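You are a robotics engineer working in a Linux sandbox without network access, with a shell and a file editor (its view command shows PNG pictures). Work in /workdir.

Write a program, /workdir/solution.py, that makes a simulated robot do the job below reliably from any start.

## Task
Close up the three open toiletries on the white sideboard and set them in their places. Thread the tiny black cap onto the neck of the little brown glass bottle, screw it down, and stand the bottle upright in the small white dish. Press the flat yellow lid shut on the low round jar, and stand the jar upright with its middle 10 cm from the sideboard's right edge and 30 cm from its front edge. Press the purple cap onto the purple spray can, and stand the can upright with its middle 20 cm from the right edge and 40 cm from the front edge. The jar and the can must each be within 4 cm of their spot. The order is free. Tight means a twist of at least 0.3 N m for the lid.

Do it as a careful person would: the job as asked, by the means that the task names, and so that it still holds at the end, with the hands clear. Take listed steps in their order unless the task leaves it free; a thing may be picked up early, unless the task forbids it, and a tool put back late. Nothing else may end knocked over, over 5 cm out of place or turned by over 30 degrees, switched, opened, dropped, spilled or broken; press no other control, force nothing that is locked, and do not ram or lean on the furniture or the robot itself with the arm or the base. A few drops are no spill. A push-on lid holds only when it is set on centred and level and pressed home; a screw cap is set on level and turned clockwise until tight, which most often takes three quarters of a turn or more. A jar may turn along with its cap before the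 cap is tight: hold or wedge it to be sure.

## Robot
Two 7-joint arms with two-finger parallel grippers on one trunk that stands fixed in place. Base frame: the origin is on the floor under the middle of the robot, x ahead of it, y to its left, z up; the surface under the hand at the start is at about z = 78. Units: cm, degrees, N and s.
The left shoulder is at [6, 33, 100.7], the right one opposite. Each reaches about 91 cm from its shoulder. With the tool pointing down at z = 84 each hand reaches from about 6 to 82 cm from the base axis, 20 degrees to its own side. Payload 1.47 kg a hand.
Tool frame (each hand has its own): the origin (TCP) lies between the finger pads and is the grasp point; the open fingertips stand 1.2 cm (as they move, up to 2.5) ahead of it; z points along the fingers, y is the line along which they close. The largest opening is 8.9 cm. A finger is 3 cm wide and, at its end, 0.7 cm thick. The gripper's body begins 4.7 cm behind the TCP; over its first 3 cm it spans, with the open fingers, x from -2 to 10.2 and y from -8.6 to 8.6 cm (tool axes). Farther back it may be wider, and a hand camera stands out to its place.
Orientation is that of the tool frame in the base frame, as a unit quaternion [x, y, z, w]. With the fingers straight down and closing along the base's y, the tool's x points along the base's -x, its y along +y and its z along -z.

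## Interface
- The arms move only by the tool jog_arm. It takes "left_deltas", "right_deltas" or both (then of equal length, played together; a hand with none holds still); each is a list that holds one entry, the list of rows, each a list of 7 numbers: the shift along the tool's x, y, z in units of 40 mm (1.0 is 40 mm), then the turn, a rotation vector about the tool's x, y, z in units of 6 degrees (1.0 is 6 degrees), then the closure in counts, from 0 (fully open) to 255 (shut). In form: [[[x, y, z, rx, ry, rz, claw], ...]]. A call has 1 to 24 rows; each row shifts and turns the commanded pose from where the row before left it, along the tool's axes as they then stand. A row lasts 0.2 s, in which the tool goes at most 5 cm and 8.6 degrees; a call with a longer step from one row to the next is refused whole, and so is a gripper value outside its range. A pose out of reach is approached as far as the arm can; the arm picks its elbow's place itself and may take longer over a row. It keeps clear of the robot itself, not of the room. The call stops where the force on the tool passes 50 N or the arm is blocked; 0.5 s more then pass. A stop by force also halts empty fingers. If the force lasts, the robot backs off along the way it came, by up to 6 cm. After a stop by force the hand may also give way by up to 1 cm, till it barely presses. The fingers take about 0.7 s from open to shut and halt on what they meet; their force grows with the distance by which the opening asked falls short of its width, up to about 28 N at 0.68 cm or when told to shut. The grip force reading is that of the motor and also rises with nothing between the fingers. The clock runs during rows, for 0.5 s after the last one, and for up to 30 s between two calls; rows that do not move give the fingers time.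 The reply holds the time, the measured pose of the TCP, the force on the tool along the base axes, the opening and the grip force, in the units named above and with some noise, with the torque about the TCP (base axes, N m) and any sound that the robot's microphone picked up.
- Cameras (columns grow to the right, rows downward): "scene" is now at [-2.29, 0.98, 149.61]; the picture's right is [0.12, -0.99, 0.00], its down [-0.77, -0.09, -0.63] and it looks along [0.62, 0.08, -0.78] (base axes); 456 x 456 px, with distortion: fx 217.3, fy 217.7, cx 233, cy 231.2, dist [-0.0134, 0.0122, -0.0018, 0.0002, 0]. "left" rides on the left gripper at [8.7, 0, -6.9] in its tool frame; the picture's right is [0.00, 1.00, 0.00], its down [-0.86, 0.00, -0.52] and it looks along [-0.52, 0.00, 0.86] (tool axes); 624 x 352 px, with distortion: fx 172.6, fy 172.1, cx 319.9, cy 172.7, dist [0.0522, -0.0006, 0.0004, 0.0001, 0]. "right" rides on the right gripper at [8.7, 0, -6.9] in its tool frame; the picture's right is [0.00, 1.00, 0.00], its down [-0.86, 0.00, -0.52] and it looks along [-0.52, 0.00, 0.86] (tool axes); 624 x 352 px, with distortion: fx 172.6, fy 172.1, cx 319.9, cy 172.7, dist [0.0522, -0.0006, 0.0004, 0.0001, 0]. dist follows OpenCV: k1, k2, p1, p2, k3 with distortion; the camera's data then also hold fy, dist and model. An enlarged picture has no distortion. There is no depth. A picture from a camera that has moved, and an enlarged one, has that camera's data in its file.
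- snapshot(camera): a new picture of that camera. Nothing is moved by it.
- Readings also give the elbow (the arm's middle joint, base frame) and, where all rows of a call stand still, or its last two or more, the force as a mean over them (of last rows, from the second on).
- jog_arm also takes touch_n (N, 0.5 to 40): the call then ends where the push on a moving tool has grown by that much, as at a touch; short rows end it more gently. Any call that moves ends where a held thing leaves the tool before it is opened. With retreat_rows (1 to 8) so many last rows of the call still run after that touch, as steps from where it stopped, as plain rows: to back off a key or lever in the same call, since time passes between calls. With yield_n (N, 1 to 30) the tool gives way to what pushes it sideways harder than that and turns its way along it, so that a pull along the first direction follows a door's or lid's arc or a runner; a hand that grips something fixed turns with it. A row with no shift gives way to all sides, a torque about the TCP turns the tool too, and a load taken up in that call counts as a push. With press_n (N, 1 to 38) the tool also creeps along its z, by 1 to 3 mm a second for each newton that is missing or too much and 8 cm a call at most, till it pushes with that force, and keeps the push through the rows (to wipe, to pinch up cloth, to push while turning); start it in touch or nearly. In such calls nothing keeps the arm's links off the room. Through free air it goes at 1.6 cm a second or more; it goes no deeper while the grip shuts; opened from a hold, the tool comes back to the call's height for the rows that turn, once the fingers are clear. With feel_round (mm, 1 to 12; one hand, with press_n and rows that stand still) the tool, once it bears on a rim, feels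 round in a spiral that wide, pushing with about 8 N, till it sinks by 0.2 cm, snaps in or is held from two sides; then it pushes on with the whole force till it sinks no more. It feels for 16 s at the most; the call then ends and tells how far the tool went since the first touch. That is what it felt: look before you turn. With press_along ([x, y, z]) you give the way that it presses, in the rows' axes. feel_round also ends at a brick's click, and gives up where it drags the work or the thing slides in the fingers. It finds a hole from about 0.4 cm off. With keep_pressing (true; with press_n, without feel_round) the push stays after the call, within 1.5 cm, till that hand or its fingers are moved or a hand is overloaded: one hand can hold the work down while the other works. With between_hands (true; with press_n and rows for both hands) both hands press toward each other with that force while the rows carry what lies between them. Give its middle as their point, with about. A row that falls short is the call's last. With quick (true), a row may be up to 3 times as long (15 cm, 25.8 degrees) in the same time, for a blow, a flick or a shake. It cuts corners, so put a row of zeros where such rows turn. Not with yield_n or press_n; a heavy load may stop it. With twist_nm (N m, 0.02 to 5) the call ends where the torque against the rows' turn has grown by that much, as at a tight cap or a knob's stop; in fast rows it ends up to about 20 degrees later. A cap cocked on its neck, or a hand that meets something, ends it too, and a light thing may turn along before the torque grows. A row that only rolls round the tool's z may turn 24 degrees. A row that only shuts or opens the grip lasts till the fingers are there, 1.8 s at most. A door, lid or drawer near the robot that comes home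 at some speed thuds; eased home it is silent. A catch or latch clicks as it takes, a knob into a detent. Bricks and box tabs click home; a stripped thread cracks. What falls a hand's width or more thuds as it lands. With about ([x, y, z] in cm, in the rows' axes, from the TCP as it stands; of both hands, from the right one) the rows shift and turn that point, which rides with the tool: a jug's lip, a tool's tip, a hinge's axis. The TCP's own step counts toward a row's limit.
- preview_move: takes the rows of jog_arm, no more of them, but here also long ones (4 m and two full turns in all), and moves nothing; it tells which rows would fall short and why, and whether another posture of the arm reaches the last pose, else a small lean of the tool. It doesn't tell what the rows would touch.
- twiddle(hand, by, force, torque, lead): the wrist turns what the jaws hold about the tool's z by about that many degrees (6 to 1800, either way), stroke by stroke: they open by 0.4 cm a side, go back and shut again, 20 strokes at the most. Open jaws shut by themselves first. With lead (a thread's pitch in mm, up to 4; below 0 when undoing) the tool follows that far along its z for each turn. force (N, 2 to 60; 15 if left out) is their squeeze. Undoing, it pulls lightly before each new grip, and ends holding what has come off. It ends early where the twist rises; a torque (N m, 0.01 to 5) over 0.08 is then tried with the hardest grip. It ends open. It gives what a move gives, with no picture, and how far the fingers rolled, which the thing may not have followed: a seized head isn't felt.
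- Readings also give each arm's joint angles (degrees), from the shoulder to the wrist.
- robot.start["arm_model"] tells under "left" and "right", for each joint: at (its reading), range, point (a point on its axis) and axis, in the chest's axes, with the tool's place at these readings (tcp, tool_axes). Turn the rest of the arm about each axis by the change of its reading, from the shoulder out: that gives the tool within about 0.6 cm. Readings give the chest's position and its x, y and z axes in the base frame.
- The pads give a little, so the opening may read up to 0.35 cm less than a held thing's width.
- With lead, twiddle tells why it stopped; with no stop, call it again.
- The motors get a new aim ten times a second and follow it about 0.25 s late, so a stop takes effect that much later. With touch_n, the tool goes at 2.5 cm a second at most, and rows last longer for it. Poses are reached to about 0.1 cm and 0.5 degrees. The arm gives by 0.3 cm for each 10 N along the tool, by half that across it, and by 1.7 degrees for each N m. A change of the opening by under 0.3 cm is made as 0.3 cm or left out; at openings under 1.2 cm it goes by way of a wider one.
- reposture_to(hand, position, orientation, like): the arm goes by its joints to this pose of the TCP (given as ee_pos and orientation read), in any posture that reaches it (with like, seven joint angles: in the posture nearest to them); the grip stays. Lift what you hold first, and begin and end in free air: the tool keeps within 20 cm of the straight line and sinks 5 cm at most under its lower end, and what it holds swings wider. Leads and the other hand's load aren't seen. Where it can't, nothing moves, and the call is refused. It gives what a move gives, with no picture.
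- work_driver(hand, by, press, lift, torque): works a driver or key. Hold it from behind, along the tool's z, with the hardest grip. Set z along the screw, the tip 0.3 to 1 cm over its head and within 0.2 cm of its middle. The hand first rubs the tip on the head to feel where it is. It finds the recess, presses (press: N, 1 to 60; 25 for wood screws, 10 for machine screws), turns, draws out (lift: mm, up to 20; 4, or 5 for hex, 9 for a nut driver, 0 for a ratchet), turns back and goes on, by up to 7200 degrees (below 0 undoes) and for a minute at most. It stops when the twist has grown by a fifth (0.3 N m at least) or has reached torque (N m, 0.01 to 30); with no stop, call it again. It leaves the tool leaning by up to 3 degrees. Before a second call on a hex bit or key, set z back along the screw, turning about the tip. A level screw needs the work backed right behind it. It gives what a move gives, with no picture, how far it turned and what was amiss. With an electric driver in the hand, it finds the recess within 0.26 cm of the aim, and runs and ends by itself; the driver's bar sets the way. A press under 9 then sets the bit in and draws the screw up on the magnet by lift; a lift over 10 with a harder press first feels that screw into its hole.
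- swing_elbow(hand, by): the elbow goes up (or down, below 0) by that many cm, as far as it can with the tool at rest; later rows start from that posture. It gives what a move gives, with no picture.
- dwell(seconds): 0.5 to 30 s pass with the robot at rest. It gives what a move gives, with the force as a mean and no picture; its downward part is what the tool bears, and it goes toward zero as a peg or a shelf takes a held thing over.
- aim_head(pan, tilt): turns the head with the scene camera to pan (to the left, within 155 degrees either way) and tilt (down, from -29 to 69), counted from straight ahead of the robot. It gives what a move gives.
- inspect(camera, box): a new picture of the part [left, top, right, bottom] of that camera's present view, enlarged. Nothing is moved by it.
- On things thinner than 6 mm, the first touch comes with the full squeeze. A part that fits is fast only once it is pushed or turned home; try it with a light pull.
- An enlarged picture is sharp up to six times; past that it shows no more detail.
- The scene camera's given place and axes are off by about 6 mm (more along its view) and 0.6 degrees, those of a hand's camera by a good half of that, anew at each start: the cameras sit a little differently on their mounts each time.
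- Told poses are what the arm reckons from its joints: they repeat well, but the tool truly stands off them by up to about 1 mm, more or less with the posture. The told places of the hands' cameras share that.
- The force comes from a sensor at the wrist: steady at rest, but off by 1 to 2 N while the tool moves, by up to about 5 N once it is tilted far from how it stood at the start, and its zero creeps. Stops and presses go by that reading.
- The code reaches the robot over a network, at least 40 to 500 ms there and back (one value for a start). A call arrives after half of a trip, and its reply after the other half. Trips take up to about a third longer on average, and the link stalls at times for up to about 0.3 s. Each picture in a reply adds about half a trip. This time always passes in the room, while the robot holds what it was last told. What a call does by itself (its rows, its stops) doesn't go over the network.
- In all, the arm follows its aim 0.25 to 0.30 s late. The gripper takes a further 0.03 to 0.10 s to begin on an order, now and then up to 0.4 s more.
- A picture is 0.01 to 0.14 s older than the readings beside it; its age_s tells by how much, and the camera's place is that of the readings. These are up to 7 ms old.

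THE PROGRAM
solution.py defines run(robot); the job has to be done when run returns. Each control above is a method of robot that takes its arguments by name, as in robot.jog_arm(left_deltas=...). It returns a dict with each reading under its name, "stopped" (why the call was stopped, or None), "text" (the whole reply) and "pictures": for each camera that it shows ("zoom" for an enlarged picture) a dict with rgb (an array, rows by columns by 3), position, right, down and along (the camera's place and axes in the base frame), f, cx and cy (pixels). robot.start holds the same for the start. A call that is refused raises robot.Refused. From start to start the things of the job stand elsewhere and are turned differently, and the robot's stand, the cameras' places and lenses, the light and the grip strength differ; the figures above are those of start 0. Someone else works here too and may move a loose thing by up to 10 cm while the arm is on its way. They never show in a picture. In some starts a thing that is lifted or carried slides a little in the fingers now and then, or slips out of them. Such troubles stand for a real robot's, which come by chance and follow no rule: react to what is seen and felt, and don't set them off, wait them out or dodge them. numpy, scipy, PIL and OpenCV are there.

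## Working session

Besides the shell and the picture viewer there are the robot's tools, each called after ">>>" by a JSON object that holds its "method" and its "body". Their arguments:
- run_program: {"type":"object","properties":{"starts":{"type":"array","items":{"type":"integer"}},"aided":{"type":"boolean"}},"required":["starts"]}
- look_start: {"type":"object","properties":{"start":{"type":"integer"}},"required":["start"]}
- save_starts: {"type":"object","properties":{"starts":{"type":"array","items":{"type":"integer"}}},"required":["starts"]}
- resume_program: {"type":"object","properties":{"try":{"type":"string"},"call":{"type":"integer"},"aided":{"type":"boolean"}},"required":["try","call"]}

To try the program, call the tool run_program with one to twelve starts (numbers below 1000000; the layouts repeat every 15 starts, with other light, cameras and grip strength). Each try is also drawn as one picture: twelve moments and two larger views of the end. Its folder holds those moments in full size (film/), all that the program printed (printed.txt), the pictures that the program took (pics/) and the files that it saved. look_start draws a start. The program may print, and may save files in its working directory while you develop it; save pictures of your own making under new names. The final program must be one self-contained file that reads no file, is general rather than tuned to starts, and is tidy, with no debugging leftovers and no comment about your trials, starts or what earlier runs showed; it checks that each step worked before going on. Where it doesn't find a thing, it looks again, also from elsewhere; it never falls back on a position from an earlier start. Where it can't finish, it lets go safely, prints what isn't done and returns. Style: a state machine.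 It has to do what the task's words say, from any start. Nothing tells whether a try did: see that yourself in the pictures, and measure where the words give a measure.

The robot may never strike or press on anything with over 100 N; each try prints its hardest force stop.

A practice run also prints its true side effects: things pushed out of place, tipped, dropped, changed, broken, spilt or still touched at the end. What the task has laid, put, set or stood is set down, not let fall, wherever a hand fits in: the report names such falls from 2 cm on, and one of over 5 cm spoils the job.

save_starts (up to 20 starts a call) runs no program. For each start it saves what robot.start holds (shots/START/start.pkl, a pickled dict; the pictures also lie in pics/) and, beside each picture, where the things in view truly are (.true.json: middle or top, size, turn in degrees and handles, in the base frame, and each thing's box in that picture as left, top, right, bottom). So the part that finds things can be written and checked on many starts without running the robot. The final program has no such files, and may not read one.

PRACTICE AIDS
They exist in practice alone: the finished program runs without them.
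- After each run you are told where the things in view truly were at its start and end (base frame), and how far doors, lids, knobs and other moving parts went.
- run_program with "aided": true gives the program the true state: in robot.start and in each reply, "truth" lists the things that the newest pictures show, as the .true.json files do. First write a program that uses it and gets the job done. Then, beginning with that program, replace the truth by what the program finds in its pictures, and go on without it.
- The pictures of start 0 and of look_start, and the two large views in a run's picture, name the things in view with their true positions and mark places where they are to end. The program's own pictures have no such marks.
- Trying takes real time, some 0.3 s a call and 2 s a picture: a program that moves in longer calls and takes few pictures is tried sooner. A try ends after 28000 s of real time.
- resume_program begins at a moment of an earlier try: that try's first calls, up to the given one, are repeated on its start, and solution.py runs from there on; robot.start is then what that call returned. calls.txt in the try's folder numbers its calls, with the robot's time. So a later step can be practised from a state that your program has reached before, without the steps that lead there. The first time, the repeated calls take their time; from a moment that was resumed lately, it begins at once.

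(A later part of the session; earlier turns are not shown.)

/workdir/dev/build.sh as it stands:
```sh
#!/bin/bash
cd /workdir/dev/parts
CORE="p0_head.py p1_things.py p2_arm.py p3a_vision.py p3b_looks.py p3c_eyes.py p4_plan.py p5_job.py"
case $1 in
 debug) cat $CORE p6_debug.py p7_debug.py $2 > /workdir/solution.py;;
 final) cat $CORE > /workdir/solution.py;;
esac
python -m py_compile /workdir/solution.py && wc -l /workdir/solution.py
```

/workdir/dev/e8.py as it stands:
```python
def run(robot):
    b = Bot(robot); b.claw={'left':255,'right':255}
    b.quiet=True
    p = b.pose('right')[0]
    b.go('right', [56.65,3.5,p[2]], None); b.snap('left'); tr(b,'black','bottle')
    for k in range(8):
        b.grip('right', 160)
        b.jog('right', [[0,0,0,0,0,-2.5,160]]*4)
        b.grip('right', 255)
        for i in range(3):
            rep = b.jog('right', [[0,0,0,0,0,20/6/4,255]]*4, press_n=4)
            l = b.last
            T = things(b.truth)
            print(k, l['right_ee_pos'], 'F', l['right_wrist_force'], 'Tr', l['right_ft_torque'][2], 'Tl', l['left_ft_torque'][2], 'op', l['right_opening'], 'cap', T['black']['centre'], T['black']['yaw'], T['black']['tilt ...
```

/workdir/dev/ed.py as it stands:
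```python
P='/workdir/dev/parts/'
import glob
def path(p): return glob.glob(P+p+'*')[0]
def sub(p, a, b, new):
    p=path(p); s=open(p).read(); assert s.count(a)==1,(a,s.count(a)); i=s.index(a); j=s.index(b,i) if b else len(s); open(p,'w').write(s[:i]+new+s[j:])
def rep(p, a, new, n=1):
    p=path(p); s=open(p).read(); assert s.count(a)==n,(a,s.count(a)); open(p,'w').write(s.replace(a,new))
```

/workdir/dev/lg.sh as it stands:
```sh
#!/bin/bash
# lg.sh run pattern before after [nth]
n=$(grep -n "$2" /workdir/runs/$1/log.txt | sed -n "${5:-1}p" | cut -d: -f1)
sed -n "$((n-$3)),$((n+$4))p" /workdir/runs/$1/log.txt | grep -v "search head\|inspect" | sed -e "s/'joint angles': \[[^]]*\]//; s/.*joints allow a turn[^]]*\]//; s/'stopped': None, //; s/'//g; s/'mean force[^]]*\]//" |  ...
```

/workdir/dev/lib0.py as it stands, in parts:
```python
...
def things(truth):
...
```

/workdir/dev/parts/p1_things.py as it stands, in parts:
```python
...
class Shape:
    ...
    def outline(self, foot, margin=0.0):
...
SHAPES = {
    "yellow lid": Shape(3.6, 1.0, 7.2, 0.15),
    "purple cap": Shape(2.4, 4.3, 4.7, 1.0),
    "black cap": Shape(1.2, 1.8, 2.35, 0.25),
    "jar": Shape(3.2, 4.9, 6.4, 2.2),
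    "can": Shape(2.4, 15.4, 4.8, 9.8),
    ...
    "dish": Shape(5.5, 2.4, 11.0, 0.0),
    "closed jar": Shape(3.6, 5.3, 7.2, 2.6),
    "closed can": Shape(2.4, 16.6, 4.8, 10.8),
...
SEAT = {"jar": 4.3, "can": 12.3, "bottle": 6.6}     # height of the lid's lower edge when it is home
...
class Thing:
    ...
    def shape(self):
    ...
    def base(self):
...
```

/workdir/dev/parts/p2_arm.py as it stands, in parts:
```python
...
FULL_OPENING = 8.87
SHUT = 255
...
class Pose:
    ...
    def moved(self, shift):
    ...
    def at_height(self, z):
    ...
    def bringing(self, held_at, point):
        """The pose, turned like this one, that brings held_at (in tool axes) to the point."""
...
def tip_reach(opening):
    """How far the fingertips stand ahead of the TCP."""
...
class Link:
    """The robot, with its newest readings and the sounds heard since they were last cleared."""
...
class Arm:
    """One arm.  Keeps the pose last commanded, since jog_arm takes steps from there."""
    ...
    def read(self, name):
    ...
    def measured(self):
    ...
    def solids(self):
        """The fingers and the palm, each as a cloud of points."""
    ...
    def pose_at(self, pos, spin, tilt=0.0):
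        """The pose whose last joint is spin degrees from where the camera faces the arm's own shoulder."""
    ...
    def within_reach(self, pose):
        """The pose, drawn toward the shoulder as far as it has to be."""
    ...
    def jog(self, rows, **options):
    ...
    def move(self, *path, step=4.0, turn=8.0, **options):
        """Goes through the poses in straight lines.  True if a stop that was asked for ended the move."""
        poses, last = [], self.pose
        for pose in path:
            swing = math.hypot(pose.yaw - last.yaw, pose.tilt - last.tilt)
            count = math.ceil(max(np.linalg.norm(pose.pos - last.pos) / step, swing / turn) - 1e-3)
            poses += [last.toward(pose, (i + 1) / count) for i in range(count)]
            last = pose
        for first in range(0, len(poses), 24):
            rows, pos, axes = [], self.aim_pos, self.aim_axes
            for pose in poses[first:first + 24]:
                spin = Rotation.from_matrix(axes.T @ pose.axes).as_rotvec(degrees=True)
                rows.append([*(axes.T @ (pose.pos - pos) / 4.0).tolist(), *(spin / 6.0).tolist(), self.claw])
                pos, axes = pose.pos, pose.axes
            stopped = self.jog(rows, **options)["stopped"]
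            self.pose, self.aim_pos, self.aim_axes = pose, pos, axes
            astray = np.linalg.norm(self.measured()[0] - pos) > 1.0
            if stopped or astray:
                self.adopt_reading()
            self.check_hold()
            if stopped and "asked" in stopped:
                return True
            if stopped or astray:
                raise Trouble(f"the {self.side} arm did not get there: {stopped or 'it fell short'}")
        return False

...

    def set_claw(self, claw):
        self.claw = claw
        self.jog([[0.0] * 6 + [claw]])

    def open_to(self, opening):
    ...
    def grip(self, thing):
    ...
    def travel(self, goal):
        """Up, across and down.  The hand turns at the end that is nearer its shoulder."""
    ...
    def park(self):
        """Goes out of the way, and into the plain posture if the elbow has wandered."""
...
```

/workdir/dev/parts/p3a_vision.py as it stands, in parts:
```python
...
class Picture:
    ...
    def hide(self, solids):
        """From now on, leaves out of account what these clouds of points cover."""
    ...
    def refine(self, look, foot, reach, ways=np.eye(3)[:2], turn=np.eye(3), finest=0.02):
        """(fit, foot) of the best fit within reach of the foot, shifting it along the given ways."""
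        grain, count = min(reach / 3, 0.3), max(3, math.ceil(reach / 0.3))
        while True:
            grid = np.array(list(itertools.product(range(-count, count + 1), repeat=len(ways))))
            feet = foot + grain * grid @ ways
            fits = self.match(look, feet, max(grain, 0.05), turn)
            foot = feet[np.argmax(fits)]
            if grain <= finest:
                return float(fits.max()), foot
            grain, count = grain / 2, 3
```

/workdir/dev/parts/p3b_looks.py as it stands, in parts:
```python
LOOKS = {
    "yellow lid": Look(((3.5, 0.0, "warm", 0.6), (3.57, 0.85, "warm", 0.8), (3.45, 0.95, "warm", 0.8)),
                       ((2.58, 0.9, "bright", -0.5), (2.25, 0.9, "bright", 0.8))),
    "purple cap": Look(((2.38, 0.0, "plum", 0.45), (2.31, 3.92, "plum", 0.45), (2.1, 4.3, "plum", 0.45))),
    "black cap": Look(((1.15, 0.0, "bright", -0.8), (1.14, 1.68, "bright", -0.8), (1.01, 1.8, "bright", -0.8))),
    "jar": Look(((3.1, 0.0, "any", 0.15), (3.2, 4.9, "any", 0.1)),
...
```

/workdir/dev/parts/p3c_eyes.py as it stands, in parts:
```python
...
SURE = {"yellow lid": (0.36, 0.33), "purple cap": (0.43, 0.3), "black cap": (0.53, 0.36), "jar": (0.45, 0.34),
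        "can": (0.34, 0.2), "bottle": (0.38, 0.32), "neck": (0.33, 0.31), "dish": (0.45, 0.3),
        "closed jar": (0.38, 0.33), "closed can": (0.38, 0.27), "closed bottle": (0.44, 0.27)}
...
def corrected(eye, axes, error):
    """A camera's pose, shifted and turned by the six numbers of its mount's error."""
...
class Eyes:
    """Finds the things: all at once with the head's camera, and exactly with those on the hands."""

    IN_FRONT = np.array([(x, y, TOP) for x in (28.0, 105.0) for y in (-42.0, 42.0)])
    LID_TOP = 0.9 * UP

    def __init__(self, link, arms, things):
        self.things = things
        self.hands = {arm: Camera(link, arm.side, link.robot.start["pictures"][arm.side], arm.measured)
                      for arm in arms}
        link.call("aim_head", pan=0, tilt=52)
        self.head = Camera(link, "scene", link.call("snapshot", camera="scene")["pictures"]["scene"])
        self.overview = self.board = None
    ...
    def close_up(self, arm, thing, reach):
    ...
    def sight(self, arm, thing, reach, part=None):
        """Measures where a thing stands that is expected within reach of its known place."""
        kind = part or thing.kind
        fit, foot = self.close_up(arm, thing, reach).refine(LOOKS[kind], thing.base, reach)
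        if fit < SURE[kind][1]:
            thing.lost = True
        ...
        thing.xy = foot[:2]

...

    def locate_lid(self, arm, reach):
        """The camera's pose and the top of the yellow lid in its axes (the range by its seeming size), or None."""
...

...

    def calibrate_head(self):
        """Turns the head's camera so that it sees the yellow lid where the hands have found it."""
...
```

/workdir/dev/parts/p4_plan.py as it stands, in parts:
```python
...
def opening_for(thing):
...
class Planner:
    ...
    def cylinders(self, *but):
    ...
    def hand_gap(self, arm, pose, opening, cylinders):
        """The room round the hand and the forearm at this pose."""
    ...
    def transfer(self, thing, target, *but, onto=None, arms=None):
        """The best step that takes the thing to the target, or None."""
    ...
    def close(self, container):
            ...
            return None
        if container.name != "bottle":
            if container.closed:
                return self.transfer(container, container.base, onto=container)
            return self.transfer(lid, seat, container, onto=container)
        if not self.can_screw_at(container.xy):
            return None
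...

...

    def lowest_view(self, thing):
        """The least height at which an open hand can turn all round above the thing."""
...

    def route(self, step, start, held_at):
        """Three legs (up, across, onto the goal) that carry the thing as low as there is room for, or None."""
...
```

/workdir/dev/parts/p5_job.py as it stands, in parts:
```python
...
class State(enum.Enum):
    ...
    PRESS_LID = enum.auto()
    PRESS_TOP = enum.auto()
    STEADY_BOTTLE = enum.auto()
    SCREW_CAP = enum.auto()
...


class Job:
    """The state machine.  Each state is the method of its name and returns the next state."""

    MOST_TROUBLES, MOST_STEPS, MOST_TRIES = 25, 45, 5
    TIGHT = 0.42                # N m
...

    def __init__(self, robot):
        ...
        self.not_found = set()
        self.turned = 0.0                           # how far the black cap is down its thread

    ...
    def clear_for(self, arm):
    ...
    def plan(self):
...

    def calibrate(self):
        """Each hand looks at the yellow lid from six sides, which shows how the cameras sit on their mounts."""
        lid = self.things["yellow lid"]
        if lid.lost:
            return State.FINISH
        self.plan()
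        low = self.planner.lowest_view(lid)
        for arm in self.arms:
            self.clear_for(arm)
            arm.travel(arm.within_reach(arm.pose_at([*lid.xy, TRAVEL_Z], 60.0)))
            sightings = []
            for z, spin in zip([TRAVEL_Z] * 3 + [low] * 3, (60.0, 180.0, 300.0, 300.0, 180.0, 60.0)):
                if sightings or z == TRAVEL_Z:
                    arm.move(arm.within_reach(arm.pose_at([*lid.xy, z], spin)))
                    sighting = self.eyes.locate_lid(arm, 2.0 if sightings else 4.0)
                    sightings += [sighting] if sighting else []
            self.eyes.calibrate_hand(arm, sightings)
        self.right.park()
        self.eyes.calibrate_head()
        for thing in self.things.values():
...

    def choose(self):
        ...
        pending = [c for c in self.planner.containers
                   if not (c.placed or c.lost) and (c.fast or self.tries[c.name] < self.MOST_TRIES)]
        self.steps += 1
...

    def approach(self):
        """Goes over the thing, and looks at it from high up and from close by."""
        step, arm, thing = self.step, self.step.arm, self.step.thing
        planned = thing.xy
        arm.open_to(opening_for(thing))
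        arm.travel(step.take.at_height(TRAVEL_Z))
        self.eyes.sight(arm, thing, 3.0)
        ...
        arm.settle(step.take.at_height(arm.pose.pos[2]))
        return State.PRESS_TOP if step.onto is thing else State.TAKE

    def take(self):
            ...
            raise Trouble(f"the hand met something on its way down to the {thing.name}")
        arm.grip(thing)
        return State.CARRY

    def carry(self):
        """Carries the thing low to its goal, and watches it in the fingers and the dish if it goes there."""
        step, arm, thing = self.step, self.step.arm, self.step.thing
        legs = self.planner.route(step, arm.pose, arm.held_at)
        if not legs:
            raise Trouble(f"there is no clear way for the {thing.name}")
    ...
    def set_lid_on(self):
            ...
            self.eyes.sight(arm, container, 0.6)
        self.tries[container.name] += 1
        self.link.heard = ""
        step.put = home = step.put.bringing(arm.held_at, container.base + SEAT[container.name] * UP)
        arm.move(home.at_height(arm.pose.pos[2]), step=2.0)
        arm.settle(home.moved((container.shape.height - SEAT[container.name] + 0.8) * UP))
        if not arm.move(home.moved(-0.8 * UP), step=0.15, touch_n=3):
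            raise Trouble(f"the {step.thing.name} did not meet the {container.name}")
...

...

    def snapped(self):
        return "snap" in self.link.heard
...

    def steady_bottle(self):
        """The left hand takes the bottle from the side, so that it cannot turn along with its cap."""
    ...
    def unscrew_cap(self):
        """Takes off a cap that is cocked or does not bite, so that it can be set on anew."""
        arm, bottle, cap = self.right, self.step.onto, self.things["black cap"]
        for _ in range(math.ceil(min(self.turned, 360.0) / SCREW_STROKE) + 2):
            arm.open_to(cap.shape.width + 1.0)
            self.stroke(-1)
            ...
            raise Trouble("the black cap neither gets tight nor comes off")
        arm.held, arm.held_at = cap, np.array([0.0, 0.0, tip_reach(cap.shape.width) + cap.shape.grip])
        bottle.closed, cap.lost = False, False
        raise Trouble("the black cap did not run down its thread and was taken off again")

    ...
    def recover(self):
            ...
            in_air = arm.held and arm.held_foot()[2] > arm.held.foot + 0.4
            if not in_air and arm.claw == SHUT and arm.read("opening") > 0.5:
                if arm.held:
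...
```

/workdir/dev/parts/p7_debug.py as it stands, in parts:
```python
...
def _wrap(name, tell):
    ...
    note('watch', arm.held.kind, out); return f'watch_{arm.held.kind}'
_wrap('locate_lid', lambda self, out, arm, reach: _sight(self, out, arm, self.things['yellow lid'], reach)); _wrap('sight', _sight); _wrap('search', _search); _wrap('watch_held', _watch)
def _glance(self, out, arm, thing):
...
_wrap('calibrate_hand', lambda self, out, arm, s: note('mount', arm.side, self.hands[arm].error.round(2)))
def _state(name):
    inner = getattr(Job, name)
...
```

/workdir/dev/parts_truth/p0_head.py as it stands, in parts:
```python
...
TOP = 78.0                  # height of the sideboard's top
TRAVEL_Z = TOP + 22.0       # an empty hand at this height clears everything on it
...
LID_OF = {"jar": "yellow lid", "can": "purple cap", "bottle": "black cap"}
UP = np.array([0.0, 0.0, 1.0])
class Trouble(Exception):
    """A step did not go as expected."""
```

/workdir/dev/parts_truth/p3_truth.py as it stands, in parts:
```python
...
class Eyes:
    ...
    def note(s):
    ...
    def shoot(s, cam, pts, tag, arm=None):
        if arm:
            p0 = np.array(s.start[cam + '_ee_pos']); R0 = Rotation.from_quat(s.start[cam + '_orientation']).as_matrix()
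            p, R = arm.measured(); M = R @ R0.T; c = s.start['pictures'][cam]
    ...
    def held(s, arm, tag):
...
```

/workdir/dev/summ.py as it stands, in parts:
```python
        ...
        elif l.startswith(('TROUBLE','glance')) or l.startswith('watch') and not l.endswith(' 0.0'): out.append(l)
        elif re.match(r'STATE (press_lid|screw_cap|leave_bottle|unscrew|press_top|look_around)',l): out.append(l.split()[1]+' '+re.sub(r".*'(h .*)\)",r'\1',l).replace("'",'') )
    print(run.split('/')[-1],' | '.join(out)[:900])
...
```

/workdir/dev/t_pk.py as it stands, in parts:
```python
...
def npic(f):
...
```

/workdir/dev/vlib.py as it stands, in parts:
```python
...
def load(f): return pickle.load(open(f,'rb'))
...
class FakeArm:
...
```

```bash
cd /workdir/dev; python - <<'EOF'
from ed import *
rep('p3a','''            grain, count = grain / 2, 3
''','''            grain, count = grain / 2, 3

    def locate(self, look, foot, reach, slack=2.0):
        """Like refine, but with the range left free at the end, so that the fit cannot cling to one side."""
        top = look.profile[-1][1] * UP
        _, rough = self.refine(look, foot, reach, finest=0.15)
        ray = rough + top - self.eye
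        fit, found = self.refine(look, rough, 0.36, np.array([(1, 0, 0), (0, 1, 0), slack * ray / np.linalg.norm(ray)]))
        ray = found + top - self.eye
        return fit, found + ray * (foot[2] - found[2]) / ray[2]
''')
EOF
cat > t_loc.py <<'EOF'
from t_pk import *
import collections
R=collections.defaultdict(list)
fs=[f for f in sorted(glob.glob('/workdir/runs/0[12]*/*sight0.[69]*.pkl')) if f.split('/')[3][:3] in ('018','019','020','021')]
for f in fs:
    p=npic(f); d=p.d
    kind=[k for k in LOOKS if k.replace(' ','')==os.path.basename(f)[:-4].split('_')[-1]][0]; n='bottle' if kind=='neck' else kind.replace('closed ','')
    if '021_start12' in f and kind=='closed jar': continue
    t=d['things'][n]; base=np.array([*t['xy'],t['foot']]); side=d['cam']
    a=FakeArm(side); a.p=np.array(d['read'][side+'_ee_pos']); a.R=Rotation.from_quat(d['read'][side+'_orientation']).as_matrix(); a.opening=d['read'][side+'_opening']
    sol=a.solids()
    if side in d['held']: h,at=d['held'][side]; sol.append(SHAPES[h].outline(a.p+a.R@at))
    p.hide(sol); true=np.array(d['truth'][n]['centre'][:2])
    base[:2]+=0.13
    f0,a0=p.refine(LOOKS[kind],base,0.9); f1,a1=p.locate(LOOKS[kind],base,0.9)
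    x=a.R[:2,0]/np.linalg.norm(a.R[:2,0]); M=np.array([x,[-x[1],x[0]]])
    R[kind+(' flat' if a.R[2,2]>-0.9 else '')].append([f0,f1,*(M@(a0[:2]-true)),*(M@(a1[:2]-true))])
for k,v in sorted(R.items()):
    v=np.array(v); e0,e1=np.hypot(v[:,2],v[:,3]),np.hypot(v[:,4],v[:,5])
    print('%-19s %3d fit min %.2f %.2f med %.2f %.2f | bias %s %s | rms %.3f %.3f max %.2f %.2f'%(k,len(v),*v[:,:2].min(0),*np.median(v[:,:2],0),v[:,2:4].mean(0).round(2),v[:,4:].mean(0).round(2),np.sqrt((e0**2).mean()),np.sqrt((e1**2).mean()),e0.max(),e1.max()))
EOF
python t_loc.py; for r in 019_start0 019_start3; do for k in 'closed jar' 'closed can' 'yellow lid'; do ./lg.sh $r "STATE carry.*$k" 2 5 | grep -o "wrist_force[^]]*\]" | tr '\n' ' '; echo $k; done; done
```

```text
black cap            21 fit min 0.45 0.56 med 0.57 0.60 | bias [-0.09 -0.01] [-0.11 -0.01] | rms 0.134 0.146 max 0.26 0.31
bottle               36 fit min 0.45 0.47 med 0.58 0.59 | bias [-0.1  -0.01] [-0.1  -0.01] | rms 0.160 0.164 max 0.25 0.25
bottle flat          21 fit min 0.48 0.53 med 0.55 0.58 | bias [-0.25  0.04] [-0.27  0.04] | rms 0.280 0.292 max 0.37 0.38
can                  25 fit min 0.27 0.27 med 0.35 0.37 | bias [-0.01  0.02] [-0.03  0.01] | rms 0.137 0.134 max 0.28 0.28
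closed bottle        22 fit min 0.37 0.45 med 0.45 0.49 | bias [-0.13  0.04] [-0.14  0.04] | rms 0.186 0.192 max 0.29 0.32
closed bottle flat   15 fit min 0.46 0.48 med 0.52 0.59 | bias [-0.18  0.01] [-0.18  0.01] | rms 0.246 0.232 max 0.40 0.37
closed can           49 fit min 0.37 0.38 med 0.42 0.43 | bias [-0.09  0.01] [-0.11  0.  ] | rms 0.176 0.177 max 0.45 0.34
closed can flat      10 fit min 0.45 0.45 med 0.48 0.48 | bias [-0.23 -0.03] [-0.23 -0.03] | rms 0.240 0.243 max 0.30 0.31
closed jar           54 fit min 0.42 0.53 med 0.58 0.60 | bias [-0.07  0.  ] [-0.08  0.  ] | rms 0.124 0.117 max 0.30 0.23
jar                  19 fit min 0.43 0.60 med 0.54 0.64 | bias [ 0.07 -0.01] [ 0.04 -0.03] | rms 0.111 0.097 max 0.20 0.16
neck                 19 fit min 0.43 0.43 med 0.48 0.49 | bias [-0.01 -0.  ] [-0.01 -0.  ] | rms 0.092 0.090 max 0.15 0.15
purple cap           21 fit min 0.35 0.45 med 0.46 0.50 | bias [-0.1   0.03] [-0.11  0.03] | rms 0.178 0.176 max 0.42 0.34
yellow lid           19 fit min 0.33 0.54 med 0.58 0.60 | bias [-0.05 -0.  ] [-0.06 -0.01] | rms 0.113 0.112 max 0.33 0.31
wrist_force: [-0.8, -0.4, 2.4] wrist_force: [0.1, -0.4, -1.6] closed jar
wrist_force: [-0.6, -1.0, 0.5] wrist_force: [-0.2, -1.0, -1.1] closed can
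wrist_force: [-0.2, -0.4, 0.1] wrist_force: [-0.2, -0.5, -0.4] yellow lid
wrist_force: [0.0, 0.3, 0.0] wrist_force: [0.0, -0.1, -2.2] closed jar
wrist_force: [0.9, -0.3, -1.0] wrist_force: [0.9, 0.1, -2.5] closed can
wrist_force: [0.0, -0.1, -0.3] wrist_force: [0.1, -0.1, -0.7] yellow lid
```

```bash
cd /workdir/dev; grep -h -A3 'dwell' ../runs/*/log.txt | head -3; python - <<'EOF'
from ed import *
# arm
rep('p2','''            astray = np.linalg.norm(self.measured()[0] - pos) > 1.0
''','''            give = 0.05 * np.linalg.norm(self.read("wrist_force"))
            astray = np.linalg.norm(self.measured()[0] - pos) > 1.0 + give
''')
rep('p2','''    def set_claw(self''','''    def load(self):
        """The downward force on the tool at rest; only its changes mean anything."""
        self.jog([[0.0] * 6 + [self.claw]] * 5)
        return -self.read("mean force")[2]

    def set_claw(self''')
# eyes
rep('p3c',".refine(LOOKS[kind], thing.base, reach)",".locate(LOOKS[kind], thing.base, reach)")
sub('p3c','    def locate_lid(','    def calibrate_head(','''    def bearing_of_lid(self, arm, reach):
        """The camera's pose and, in its axes, the way to the top of the yellow lid; or None."""
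        lid = self.things["yellow lid"]
        picture = self.close_up(arm, lid, reach)
        picture.hide(arm.solids())
        fit, foot = picture.locate(LOOKS[lid.kind], lid.base, reach, slack=5.0, finest=0.005)
        if fit < SURE[lid.kind][0]:
            return None
        lid.xy = foot[:2]
        return picture.eye, picture.axes, picture.axes @ (foot + self.LID_TOP - picture.eye)

    def calibrate_hand(self, arm, bearings):
        """Finds the error of the camera's mount for which all bearings of the yellow lid meet on the sideboard."""
        lid = self.things["yellow lid"]
        if len(bearings) < 6:
            lid.lost = True
            raise Trouble("the yellow lid is not where it was expected")

        def misfits(guess):
            rows = []
            for eye, axes, seen in bearings:
                eye, axes = corrected(eye, axes, guess[:6])
                due = axes @ (np.array([*guess[6:], TOP]) + self.LID_TOP - eye)
                rows += list(np.cross(due, seen) / np.linalg.norm(seen) / 0.03)
            return np.array([*rows, *guess[:6] / 0.45])

        best = optimize.least_squares(misfits, [*np.zeros(6), *lid.xy], loss="soft_l1", f_scale=2).x
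        if np.sqrt(np.mean(misfits(best)[:-6] ** 2)) > 3.0:
            raise Trouble("the views of the yellow lid do not agree")
        self.hands[arm].error += best[:6]
        lid.xy = best[6:]

''')
sub('p3a','    def locate(',None,'''    def locate(self, look, foot, reach, slack=2.0, finest=0.02):
        """Like refine, but with the range left free at the end, so that the fit cannot cling to one side."""
        top = look.profile[-1][1] * UP
        _, rough = self.refine(look, foot, reach, finest=0.15)
        ray = rough + top - self.eye
        ways = np.array([(1, 0, 0), (0, 1, 0), slack * ray / np.linalg.norm(ray)])
        fit, found = self.refine(look, rough, 0.36, ways, finest=finest)
        ray = found + top - self.eye
        return fit, found + ray * (foot[2] - found[2]) / ray[2]


''')
rep('p3c',"LID_TOP = 0.9 * UP","LID_TOP = 0.95 * UP")
# planner
sub('p4','    def lowest_view(','    def route(','''    def views(self, arm, thing, spin):
        """Poses from which to look at the thing: high up on either side of it, and as low as there is room."""
        over = arm.pose_at([*thing.xy, TRAVEL_Z], spin)
        aside = 12.0 * arm.pose_at(over.pos, 0.0).axes[:, 1]
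        poses = [arm.within_reach(arm.pose_at(over.pos + side * aside, spin)) for side in (-1, 1)]
        for z in TOP + np.array([6.0, 9.0, 13.0, 22.0]):
            low = arm.within_reach(over).at_height(z)
            if self.hand_gap(arm, low, FULL_OPENING, self.cylinders()) > 2.0:
                break
        return [*poses, low]

''')
sub('p4','''        if container.name != "bottle":
            if container.closed:''','        if not self.can_screw_at','''        if container.name != "bottle" and container.closed:
            step = self.transfer(replace(lid, xy=container.xy, foot=seat[2]), seat, container, onto=container)
            return step and replace(step, thing=container)
        if container.name != "bottle":
            return self.transfer(lid, seat, container, onto=container)
''')
# job
rep('p5','    PRESS_TOP = enum.auto()\n','    PULL_LID = enum.auto()\n    LEAVE_LID = enum.auto()\n')
sub('p5','    def calibrate(self):','        self.right.park()\n        self.eyes.calibrate_head','''    def calibrate(self):
        """Each hand looks at the yellow lid from nine places, which shows how the cameras sit on their mounts."""
        lid = self.things["yellow lid"]
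        if lid.lost:
            return State.FINISH
        self.plan()
        for arm in self.arms:
            self.clear_for(arm)
            arm.open_to(FULL_OPENING)
            bearings = []
            for spin, view in itertools.product((60.0, 180.0, 300.0), range(3)):
                pose = self.planner.views(arm, lid, spin)[view]
                if bearings or pose.pos[2] >= TRAVEL_Z:
                    arm.travel(pose)
                    bearing = self.eyes.bearing_of_lid(arm, 2.0 if bearings else 4.0)
                    bearings += [bearing] if bearing else []
            self.eyes.calibrate_hand(arm, bearings)
''')
rep('p5',"        return State.PRESS_TOP if step.onto is thing else State.TAKE\n","        self.bare_load = arm.load()\n        return State.TAKE\n")
rep('p5','''        arm.grip(thing)
        return State.CARRY
''','''        arm.grip(thing)
        if step.onto is not thing:
            return State.CARRY
        step.put = step.take
        self.tries[thing.name] += 1
        self.link.heard = ""
        return State.PRESS_LID
''')
rep('p5','''        self.turned = 0.0  ''','''        self.bare_load = 0.0                        # what the working hand read before it took anything
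        self.turned = 0.0  ''')
rep('p5','''        self.tries[container.name] += 1
        self.link.heard = ""
        step.put = home = step.put.bringing(arm.held_at, container.base + SEAT[container.name] * UP)
''','''        nudge = step.put.axes @ self.NUDGES[self.tries[container.name]]
        self.tries[container.name] += 1
        self.link.heard = ""
        step.put = home = step.put.bringing(arm.held_at, container.base + SEAT[container.name] * UP + nudge)
''')
sub('p5','    MOST_TROUBLES,','    TIGHT','''    MOST_TROUBLES, MOST_STEPS = 25, 45
    NUDGES = [(0, 0, 0), (0, 0, 0), (0.2, 0, 0), (-0.2, 0, 0), (0, 0.2, 0), (0, -0.2, 0)]    # of a lid, try by try
''')
rep('p5',"self.tries[c.name] < self.MOST_TRIES","self.tries[c.name] < len(self.NUDGES)")
sub('p5','    def snapped(self):','    def steady_bottle','''    def take_off(self, container):
        """Notes that the container is open again, with its lid in the working hand."""
        arm, lid = self.step.arm, self.things[LID_OF[container.name]]
        arm.held, arm.held_at = lid, np.array([0.0, 0.0, tip_reach(lid.shape.width) + lid.shape.grip])
        container.closed = lid.lost = False

    def press_lid(self):
        arm = self.step.arm
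        for force in (15, 19):
            if "snap" not in self.link.heard:
                arm.move(arm.pose.moved(-1.4 * UP), step=0.06, touch_n=force)
        return State.LEAVE_LID if "snap" in self.link.heard else State.PULL_LID

    def pull_lid(self):
        """No snap was heard.  A lid that is home all the same takes the container's weight when it is lifted."""
        step, arm = self.step, self.step.arm
        arm.move(step.put.moved(1.6 * UP), step=0.25)
        if arm.load() - self.bare_load < 0.8:
            self.take_off(step.onto)
            raise Trouble(f"the {arm.held.name} did not go home")
        arm.move(step.put.moved(-1.5 * UP), step=0.2, touch_n=3)
        return State.LEAVE_LID

    def leave_lid(self):
        step, arm, container = self.step, self.step.arm, self.step.onto
        lid = self.things[LID_OF[container.name]]
        container.closed = container.fast = True
        arm.open_to(opening_for(lid))
        arm.move(step.put.moved((lid.shape.height + 3.0) * UP), step=2.0)
        self.eyes.sight(arm, container, 0.9)
        return State.SURVEY

''')
sub('p5','        arm.held, arm.held_at = cap,','        raise Trouble("the black cap did not run','        self.take_off(self.step.onto)\n')
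rep('p5','''        arm, bottle, cap = self.right, self.step.onto, self.things["black cap"]
''','''        arm = self.right
''')
rep('p5','arm.open_to(cap.shape.width + 1.0)','arm.open_to(SHAPES["black cap"].width + 1.0)')
rep('p5','''            if not in_air and arm.claw == SHUT and arm.read("opening") > 0.5:''','''            if not in_air and arm.claw == SHUT:''')
rep('p7',"_wrap('locate_lid',","_wrap('bearing_of_lid',")
rep('p7',"def _state(name):","""_load = Arm.load
def _ld(self):
    v = _load(self); note('load', v); return v
Arm.load = _ld
def _state(name):""")
EOF
sed -i 's/press_top|/pull_lid|/' summ.py; ./build.sh debug
```

```text
#47 dwell {'seconds': 0.5}
    {'stopped': None, 'time_s': 97.0, 'ee_pos': [45.94, -10.04, 83.14], 'wrist_force': [0.2, -0.1, 0.2], 'mean force': [0.21, -0.27, 0.08], 'ft_torque': [0.02, 0.02, 0.0], 'opening': 7.12, 'grip_force': 28.3, 'joint angles': [-11.7, 13.4, 42.1, 128.9, -13.4, 42.0, 9.7]}
#48 inspect {'camera': 'right', 'box': [227, 120, 426, 276]}
1500 /workdir/solution.py
```

>>> {"method": "run_program", "body": {"starts": [12,0,7,13], "aided": true}}

```text
start 12: the program ran to its end; ended at 463 s after 265 calls; force stops 0; side effects: none; picture: runs/028_start12/film.png
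truly, at the start (base frame, cm): oil dropper bottle middle [29.7, 1.4, 82.0], turned -19.0 degrees; trinket dish middle [84.3, 20.9, 79.2], turned -145.0 degrees; body butter jar middle [47.5, -12.6, 80.5], turned -135.0 degrees; white sideboard top top [58.0, 45.0, 78.0], turned -90.0 degrees; hair spray can middle [39.3, -1.2, 85.7], turned 42.0 degrees; lid middle [36.0, -10.0, 78.5], turned -90.0 degrees; lid middle [37.0, 5.0, 78.9], turned -90.0 degrees; lid middle [36.0, 20.0, 80.1], turned -90.0 degrees
truly, at the end (base frame, cm): oil dropper bottle middle [84.7, 21.1, 82.8], turned 36.0 degrees; trinket dish middle [84.3, 20.9, 79.2], turned -145.0 degrees; body butter jar middle [54.5, -20.3, 80.5], turned -146.0 degrees; white sideboard top top [58.0, 45.0, 78.0], turned -90.0 degrees; hair spray can middle [64.4, -10.3, 85.7], turned 20.0 degrees; lid middle [54.5, -20.3, 82.8], turned -113.0 degrees; tail comb middle [29.5, -57.0, 75.9], turned -82.0 degrees
truly, parts that move: sideboard top drawer slides from 0 (shut) to 400 (open) mm: 0 at the start, 0 to 0 on the way, 0 at the end; sideboard right door turns from 0 (shut) to 88 (open) degrees: 0 at the start, 0 to 0 on the way, 0 at the end
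All three are closed and stand in their places.

start 0: the program ran to its end; ended at 513 s after 283 calls; force stops 0; side effects: none; picture: runs/028_start0/film.png
truly, at the start (base frame, cm): oil dropper bottle middle [59.1, 6.8, 82.0], turned 58.0 degrees; trinket dish middle [89.4, 16.0, 79.2], turned -151.0 degrees; body butter jar middle [59.4, -11.3, 80.5], turned 25.0 degrees; white sideboard top top [68.0, 45.0, 78.0], turned -90.0 degrees; hair spray can middle [46.3, 27.9, 85.7], turned 94.0 degrees; lid middle [46.0, -10.0, 78.5], turned -90.0 degrees; lid middle [47.0, 5.0, 78.9], turned -90.0 degrees; lid middle [46.0, 20.0, 80.1], turned -90.0 degrees
truly, at the end (base frame, cm): oil dropper bottle middle [89.6, 16.0, 82.8], turned 62.0 degrees; trinket dish middle [89.4, 16.0, 79.2], turned -151.0 degrees; body butter jar middle [64.6, -19.8, 80.5], turned 15.0 degrees; white sideboard top top [68.0, 45.0, 78.0], turned -90.0 degrees; hair spray can middle [74.7, -9.9, 85.7], turned 58.0 degrees; tail comb middle [39.5, -57.0, 75.9], turned -82.0 degrees
truly, parts that move: sideboard right door turns from 0 (shut) to 88 (open) degrees: 0 at the start, 0 to 0 on the way, 0 at the end; sideboard top drawer slides from 0 (shut) to 400 (open) mm: 0 at the start, 0 to 0 on the way, 0 at the end
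All three are closed and stand in their places.

start 7: the program ran to its end; ended at 479 s after 264 calls; force stops 0; side effects: none; picture: runs/028_start7/film.png
truly, at the start (base frame, cm): oil dropper bottle middle [56.7, 3.5, 82.0], turned -157.0 degrees; trinket dish middle [86.7, -2.1, 79.2], turned 2.0 degrees; body butter jar middle [57.0, -14.0, 80.5], turned -150.0 degrees; white sideboard top top [68.0, 40.0, 78.0], turned -90.0 degrees; hair spray can middle [69.3, 12.7, 85.7], turned -3.0 degrees; lid middle [46.0, 15.0, 80.1], turned -90.0 degrees; lid middle [46.0, -15.0, 78.5], turned -90.0 degrees; lid middle [47.0, 0.0, 78.9], turned -90.0 degrees
truly, at the end (base frame, cm): oil dropper bottle middle [86.8, -2.0, 82.8], turned 162.0 degrees; trinket dish middle [86.7, -2.1, 79.2], turned 2.0 degrees; body butter jar middle [64.6, -24.7, 80.5], turned -162.0 degrees; white sideboard top top [68.0, 40.0, 78.0], turned -90.0 degrees; hair spray can middle [74.6, -14.8, 85.7], turned -24.0 degrees; tail comb middle [39.5, -62.0, 75.9], turned -82.0 degrees; lid middle [64.6, -24.7, 82.8], turned -106.0 degrees
truly, parts that move: sideboard right door turns from 0 (shut) to 88 (open) degrees: 0 at the start, 0 to 0 on the way, 0 at the end; sideboard top drawer slides from 0 (shut) to 400 (open) mm: 0 at the start, 0 to 0 on the way, 0 at the end
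All three are closed and stand in their places.

start 13: the program ran to its end; ended at 451 s after 265 calls; force stops 0; side effects: none; picture: runs/028_start13/film.png
truly, at the start (base frame, cm): oil dropper bottle middle [59.0, -2.7, 82.0], turned -79.0 degrees; trinket dish middle [74.7, 8.9, 79.2], turned 140.0 degrees; body butter jar middle [56.0, -13.3, 80.5], turned -47.0 degrees; white sideboard top top [63.0, 40.0, 78.0], turned -90.0 degrees; hair spray can middle [62.5, 21.6, 85.7], turned 88.0 degrees; lid middle [41.0, 15.0, 80.1], turned -90.0 degrees; lid middle [42.0, 0.0, 78.9], turned -90.0 degrees; lid middle [41.0, -15.0, 78.5], turned -90.0 degrees
truly, at the end (base frame, cm): oil dropper bottle middle [74.7, 8.8, 82.8], turned -63.0 degrees; trinket dish middle [74.7, 8.9, 79.2], turned 140.0 degrees; body butter jar middle [59.7, -25.1, 80.5], turned -59.0 degrees; white sideboard top top [63.0, 40.0, 78.0], turned -90.0 degrees; hair spray can middle [69.8, -15.1, 85.7], turned 60.0 degrees; lid middle [59.7, -25.1, 82.8], turned -116.0 degrees; tail comb middle [34.5, -62.0, 75.9], turned -82.0 degrees
truly, parts that move: sideboard right door turns from 0 (shut) to 88 (open) degrees: 0 at the start, 0 to 0 on the way, 0 at the end; sideboard top drawer slides from 0 (shut) to 400 (open) mm: 0 at the start, 0 to 0 on the way, 0 at the end
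All three are closed and stand in their places.
```

```bash
cd /workdir; python dev/summ.py '028*' | cut -c1-500 | grep -v search; grep  '@ mount' runs/028*/log.txt; grep -h '@ load' runs/028*/log.txt | cut -d' ' -f3 | tr '\n' ' '
```

```text
028_start0 press_lid h 0.57, turned 0 | press_lid h 0.08, turned 0 | screw_cap h -0.08, turned 0 | leave_bottle h 0.33, turned 273 | glance left fit 0.51 [89.64 15.99] [ 0.24 -0.01] | glance left fit 0.14 [89.34 15.92] [ 0.24 -0.01]
028_start12 press_lid h 0.06, turned 0 | press_lid h 0.60, turned 0 | screw_cap h 0.23, turned 0 | leave_bottle h 0.34, turned 265 | glance left fit 0.47 [84.43 21.14] [0.13 0.24] | glance left fit 0.06 [90.13 21.21] [0.13 0.24]
028_start13 press_lid h 0.07, turned 0 | press_lid h 0.19, turned 0 | screw_cap h 0.10, turned 0 | leave_bottle h 0.38, turned 261 | glance left fit 0.47 [74.75  9.03] [0.05 0.13] | glance left fit 0.42 [74.67  8.95] [-0.03  0.05]
028_start7 press_lid h 0.07, turned 0 | press_lid h 0.16, turned 0 | screw_cap h 0.25, turned 0 | leave_bottle h 0.38, turned 267 | glance right fit 0.53 [86.65 -2.15] [-0.05 -0.05] | glance right fit 0.15 [86.57 -2.23] [-0.05 -0.05]
('sight', False, 'black cap') 8 fit min 0.58 med 0.62 err med 0.12 max 0.14
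('sight', False, 'bottle') 20 fit min 0.56 med 0.59 err med 0.13 max 0.25
('sight', False, 'can') 11 fit min 0.31 med 0.38 err med 0.15 max 0.19
('sight', False, 'closed bottle') 12 fit min 0.48 med 0.57 err med 0.09 max 0.15
('sight', False, 'closed can') 16 fit min 0.42 med 0.46 err med 0.13 max 0.22
('sight', False, 'closed jar') 16 fit min 0.57 med 0.61 err med 0.10 max 0.21
('sight', False, 'jar') 8 fit min 0.66 med 0.71 err med 0.11 max 0.17
('sight', False, 'neck') 4 fit min 0.48 med 0.50 err med 0.09 max 0.13
('sight', False, 'purple cap') 8 fit min 0.48 med 0.52 err med 0.12 max 0.13
('sight', False, 'yellow lid') 80 fit min 0.33 med 0.65 err med 0.08 max 0.10
runs/028_start0/log.txt:@ mount left [ 0.3  -0.35  0.26  0.12 -0.29  0.16]
runs/028_start0/log.txt:@ mount right [-0.18  0.26  0.97  0.04 -0.08 -0.03]
runs/028_start12/log.txt:@ mount left [ 0.26  0.07 -0.64 -0.08 -0.27 -0.35]
runs/028_start12/log.txt:@ mount right [-0.04  0.44 -0.52  0.18 -0.01 -0.16]
runs/028_start13/log.txt:@ mount left [-0.06 -0.07 -0.49 -0.19  0.06  0.14]
runs/028_start13/log.txt:@ mount right [ 0.28 -0.03 -0.16  0.27 -0.08 -0.2 ]
runs/028_start7/log.txt:@ mount left [-0.06  0.36  0.2   0.12 -0.12  0.22]
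runs/028_start7/log.txt:@ mount right [ 0.25 -0.03 -0.2  -0.   -0.44 -0.16]
-0.17 -0.0 0.01 0.05 -0.44 0.07 0.03 -0.24 -0.47 -0.54 -0.63 -0.92 0.04 -0.64 -0.0 0.39 -0.12 -0.18 -0.25 -0.09 -0.1 0.03 -0.35 -0.34 -0.34 -0.6 -0.57 -0.22 0.31 
```

```bash
cd /workdir/dev; cat > t_rel.py <<'EOF'
from t_pk import *
import collections
R=collections.defaultdict(list)
for run in sorted(sum((glob.glob('/workdir/runs/'+p) for p in sys.argv[1:]),[])):
  for f in sorted(glob.glob(run+'/*sight0.6*.pkl')+glob.glob(run+'/*neck.pkl')):
    d=load(f); side=d['cam']; n=os.path.basename(f)[:-4].split('_')[-1].replace('neck','bottle'); lid=LID_OF[n]
    p=np.array(d['read'][side+'_ee_pos']); A=Rotation.from_quat(d['read'][side+'_orientation']).as_matrix()
    if lid not in d['truth']: continue
    e_lid=np.array(d['truth'][lid]['centre'][:2])-(p+A@d['held'][side][1])[:2]
    e_c=np.array(d['truth'][n]['centre'][:2])-d['things'][n]['xy']
    R[n].append((e_lid-e_c)@A[:2,:2])
for n,v in R.items():
    v=np.array(v); print(n,len(v),'bias',v.mean(0).round(3),'sd',v.std(0).round(3),'abs',np.hypot(*v.T).round(2))
EOF
python t_rel.py '019*' '020*' '021*'; python t_rel.py '028*'
```

```text
jar 17 bias [ 0.108 -0.   ] sd [0.089 0.065] abs [0.11 0.07 0.12 0.07 0.11 0.18 0.04 0.05 0.13 0.2  0.16 0.04 0.04 0.07
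 0.34 0.17 0.29]
can 17 bias [ 0.084 -0.019] sd [0.109 0.075] abs [0.12 0.07 0.18 0.3  0.17 0.12 0.2  0.18 0.07 0.16 0.05 0.19 0.1  0.14
 0.2  0.05 0.17]
bottle 17 bias [0.06  0.021] sd [0.092 0.054] abs [0.19 0.12 0.11 0.04 0.03 0.06 0.19 0.15 0.12 0.16 0.03 0.09 0.16 0.08
 0.06 0.14 0.16]
jar 4 bias [-0.047  0.047] sd [0.073 0.049] abs [0.15 0.06 0.07 0.13]
can 4 bias [-0.011  0.018] sd [0.082 0.076] abs [0.16 0.05 0.11 0.11]
bottle 4 bias [ 0.072 -0.013] sd [0.098 0.055] abs [0.05 0.23 0.13 0.04]
```

```bash
cd /workdir/dev; python - <<'EOF'
from ed import *
rep('p5',"        self.bare_load = arm.load()\n        return State.TAKE\n","        return State.TAKE\n")
rep('p5','''        step, arm, thing = self.step, self.step.arm, self.step.thing
        if arm.move(step.take, step=0.5, touch_n=5):''','''        step, arm, thing = self.step, self.step.arm, self.step.thing
        if step.onto is thing:
            self.bare_load = arm.load()
        if arm.move(step.take, step=0.5, touch_n=5):''')
rep('p5','''        if not arm.move(home.moved(-0.8 * UP), step=0.15, touch_n=3):''','''        self.bare_load = arm.load()
        if not arm.move(home.moved(-0.8 * UP), step=0.15, touch_n=3):''')
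rep('p5',"# what the working hand read before it took anything","# what the working hand read before it met the container")
EOF
cat > parts/i1.py <<'EOF'
_c3 = Link.call
def _deaf(self, control, **a):
    r = _c3(self, control, **a); self.heard = ""; return r
Link.call = _deaf
_sc = Job.screw_cap
def _sc2(self):
    Job.LEAST_TURN = 400.0 if self.tries["bottle"] < 2 else 150.0
    return _sc(self)
Job.screw_cap = _sc2
EOF
cat > parts/i2.py <<'EOF'
Job.NUDGES = [(0.4, 0.2, 0), (-0.45, 0, 0), (0, 0, 0), (0.2, 0, 0), (-0.2, 0, 0), (0, 0.2, 0)]
EOF
./build.sh debug i1.py
```

```text
1511 /workdir/solution.py
```

>>> {"method": "run_program", "body": {"starts": [3], "aided": true}}

```text
start 3: the program ran to its end; ended at 752 s after 391 calls; force stops 0; side effects: none; picture: runs/029_start3/film.png
truly, at the start (base frame, cm): oil dropper bottle middle [61.0, 6.1, 82.0], turned -155.0 degrees; trinket dish middle [77.3, -4.3, 79.2], turned 4.0 degrees; body butter jar middle [62.5, -17.6, 80.5], turned -180.0 degrees; white sideboard top top [73.0, 40.0, 78.0], turned -90.0 degrees; hair spray can middle [52.3, 24.2, 85.7], turned 50.0 degrees; lid middle [51.0, 15.0, 80.1], turned -90.0 degrees; lid middle [51.0, -15.0, 78.5], turned -90.0 degrees; lid middle [52.0, 0.0, 78.9], turned -90.0 degrees
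truly, at the end (base frame, cm): oil dropper bottle middle [77.4, -4.3, 82.8], turned 179.0 degrees; trinket dish middle [77.3, -4.3, 79.2], turned 4.0 degrees; body butter jar middle [69.7, -24.9, 80.5], turned 172.0 degrees; white sideboard top top [73.0, 40.0, 78.0], turned -90.0 degrees; hair spray can middle [79.5, -14.9, 85.7], turned 13.0 degrees
truly, parts that move: sideboard right door turns from 0 (shut) to 88 (open) degrees: 0 at the start, 0 to 0 on the way, 0 at the end; sideboard top drawer slides from 0 (shut) to 400 (open) mm: 0 at the start, 0 to 0 on the way, 0 at the end
UNSCREW_CAP: the black cap did not run down its thread and was taken off again
All three are closed and stand in their places.
```

```bash
cd /workdir/dev; ./build.sh debug i2.py
```

```text
1503 /workdir/solution.py
```

>>> {"method": "run_program", "body": {"starts": [6,9], "aided": true}}

```text
start 6: the program ran to its end; ended at 907 s after 455 calls; force stops 0; side effects: none; picture: runs/030_start6/film.png
truly, at the start (base frame, cm): oil dropper bottle middle [58.0, 11.1, 82.0], turned -149.0 degrees; trinket dish middle [81.4, 5.9, 79.2], turned -159.0 degrees; body butter jar middle [58.7, -7.8, 80.5], turned -33.0 degrees; hair spray can middle [53.9, 23.4, 85.7], turned -25.0 degrees; lid middle [46.0, 20.0, 80.1], turned -90.0 degrees; lid middle [46.0, -10.0, 78.5], turned -90.0 degrees; lid middle [47.0, 5.0, 78.9], turned -90.0 degrees
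truly, at the end (base frame, cm): oil dropper bottle middle [81.6, 6.0, 82.8], turned -126.0 degrees; trinket dish middle [81.4, 5.9, 79.2], turned -159.0 degrees; body butter jar middle [64.8, -19.7, 80.5], turned -37.0 degrees; white sideboard top top [68.0, 45.0, 78.0], turned -90.0 degrees; hair spray can middle [74.7, -9.8, 85.7], turned -55.0 degrees; tail comb middle [39.5, -57.0, 75.9], turned -82.0 degrees
truly, parts that move: sideboard right door turns from 0 (shut) to 88 (open) degrees: 0 at the start, 0 to 0 on the way, 0 at the end; sideboard top drawer slides from 0 (shut) to 400 (open) mm: 0 at the start, 0 to 0 on the way, 0 at the end
PULL_LID: the yellow lid did not go home
PULL_LID: the yellow lid did not go home
SET_LID_ON: the black cap does not go over the neck
SET_LID_ON: the black cap does not go over the neck
All three are closed and stand in their places.

start 9: the program ran to its end; ended at 876 s after 457 calls; force stops 0; side effects: none; picture: runs/030_start9/film.png
truly, at the start (base frame, cm): oil dropper bottle middle [62.6, -11.6, 82.0], turned 81.0 degrees; trinket dish middle [75.8, 14.8, 79.2], turned -86.0 degrees; body butter jar middle [51.4, -12.6, 80.5], turned -97.0 degrees; white sideboard top top [63.0, 45.0, 78.0], turned -90.0 degrees; hair spray can middle [47.9, 4.4, 85.7], turned -146.0 degrees; lid middle [41.0, 20.0, 80.1], turned -90.0 degrees; lid middle [42.0, 5.0, 78.9], turned -90.0 degrees; lid middle [41.0, -10.0, 78.5], turned -90.0 degrees
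truly, at the end (base frame, cm): oil dropper bottle middle [76.0, 15.0, 82.8], turned 95.0 degrees; trinket dish middle [75.8, 14.8, 79.2], turned -86.0 degrees; body butter jar middle [60.1, -19.6, 80.5], turned -86.0 degrees; white sideboard top top [63.0, 45.0, 78.0], turned -90.0 degrees; hair spray can middle [69.6, -10.0, 85.7], turned -168.0 degrees; tail comb middle [34.5, -57.0, 75.9], turned -82.0 degrees; lid middle [60.1, -19.6, 82.8], turned -15.0 degrees
truly, parts that move: sideboard right door turns from 0 (shut) to 88 (open) degrees: 0 at the start, 0 to 0 on the way, 0 at the end; sideboard top drawer slides from 0 (shut) to 400 (open) mm: 0 at the start, 0 to 0 on the way, 0 at the end
PULL_LID: the yellow lid did not go home
PULL_LID: the yellow lid did not go home
SET_LID_ON: the black cap does not go over the neck
SET_LID_ON: the black cap does not go over the neck
All three are closed and stand in their places.
```

```bash
cd /workdir; python dev/summ.py '029*' '030*' | cut -c1-900 | grep -v "^('"; grep -h '@ load' runs/029*/log.txt runs/030*/log.txt | cut -d' ' -f3 | tr '\n' ' '
```

```text
029_start3 press_lid h 0.05, turned 0 | pull_lid h -0.05, turned 0 | press_lid h 0.15, turned 0 | pull_lid h 0.06, turned 0 | screw_cap h 0.27, turned 0 | unscrew_cap h 0.36, turned 268 | TROUBLE the black cap did not run down its thread and was taken off again | leave_bottle h 3.05, turned -124 | screw_cap h 0.26, turned 0 | leave_bottle h 0.27, turned 262 | glance right fit 0.54 [77.29 -4.28] [-0.01  0.02] | glance right fit 0.44 [77.29 -4.28] [-0.01  0.02]
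030_start6 press_lid h 0.05, turned 0 | press_lid h 0.58, turned 0 | pull_lid h 0.38, turned 0 | TROUBLE the yellow lid did not go home | press_lid h 0.58, turned 0 | pull_lid h 0.38, turned 0 | TROUBLE the yellow lid did not go home | press_lid h 0.16, turned 0 | TROUBLE the black cap does not go over the neck | leave_bottle h 1.37, turned 0 | TROUBLE the black cap does not go over the neck | leave_bottle h 1.35, turned 0 | screw_cap h 0.23, turned 0 | leave_bottle h -0.23, turned 272 | glance left fit 0.51 [81.38  5.92] [-0.03  0.02] | glance left fit 0.38 [81.38  5.85] [-0.03 -0.05]
030_start9 press_lid h 1.56, turned 0 | press_lid h 0.60, turned 0 | pull_lid h 0.43, turned 0 | TROUBLE the yellow lid did not go home | press_lid h 0.63, turned 0 | pull_lid h 0.31, turned 0 | TROUBLE the yellow lid did not go home | press_lid h 0.17, turned 0 | TROUBLE the black cap does not go over the neck | leave_bottle h 1.38, turned 0 | TROUBLE the black cap does not go over the neck | leave_bottle h 1.39, turned 0 | screw_cap h 0.21, turned 0 | leave_bottle h 0.34, turned 263 | glance left fit 0.57 [75.95 15.1 ] [0.15 0.3 ] | glance left fit 0.46 [75.87 14.95] [0.07 0.15]
0.16 1.54 0.34 2.06 0.43 0.52 0.27 0.08 0.49 -0.1 -0.02 0.09 -0.31 -0.18 -0.45 -0.02 0.15 0.32 0.27 0.14 0.17 0.01 0.01 0.14 
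```

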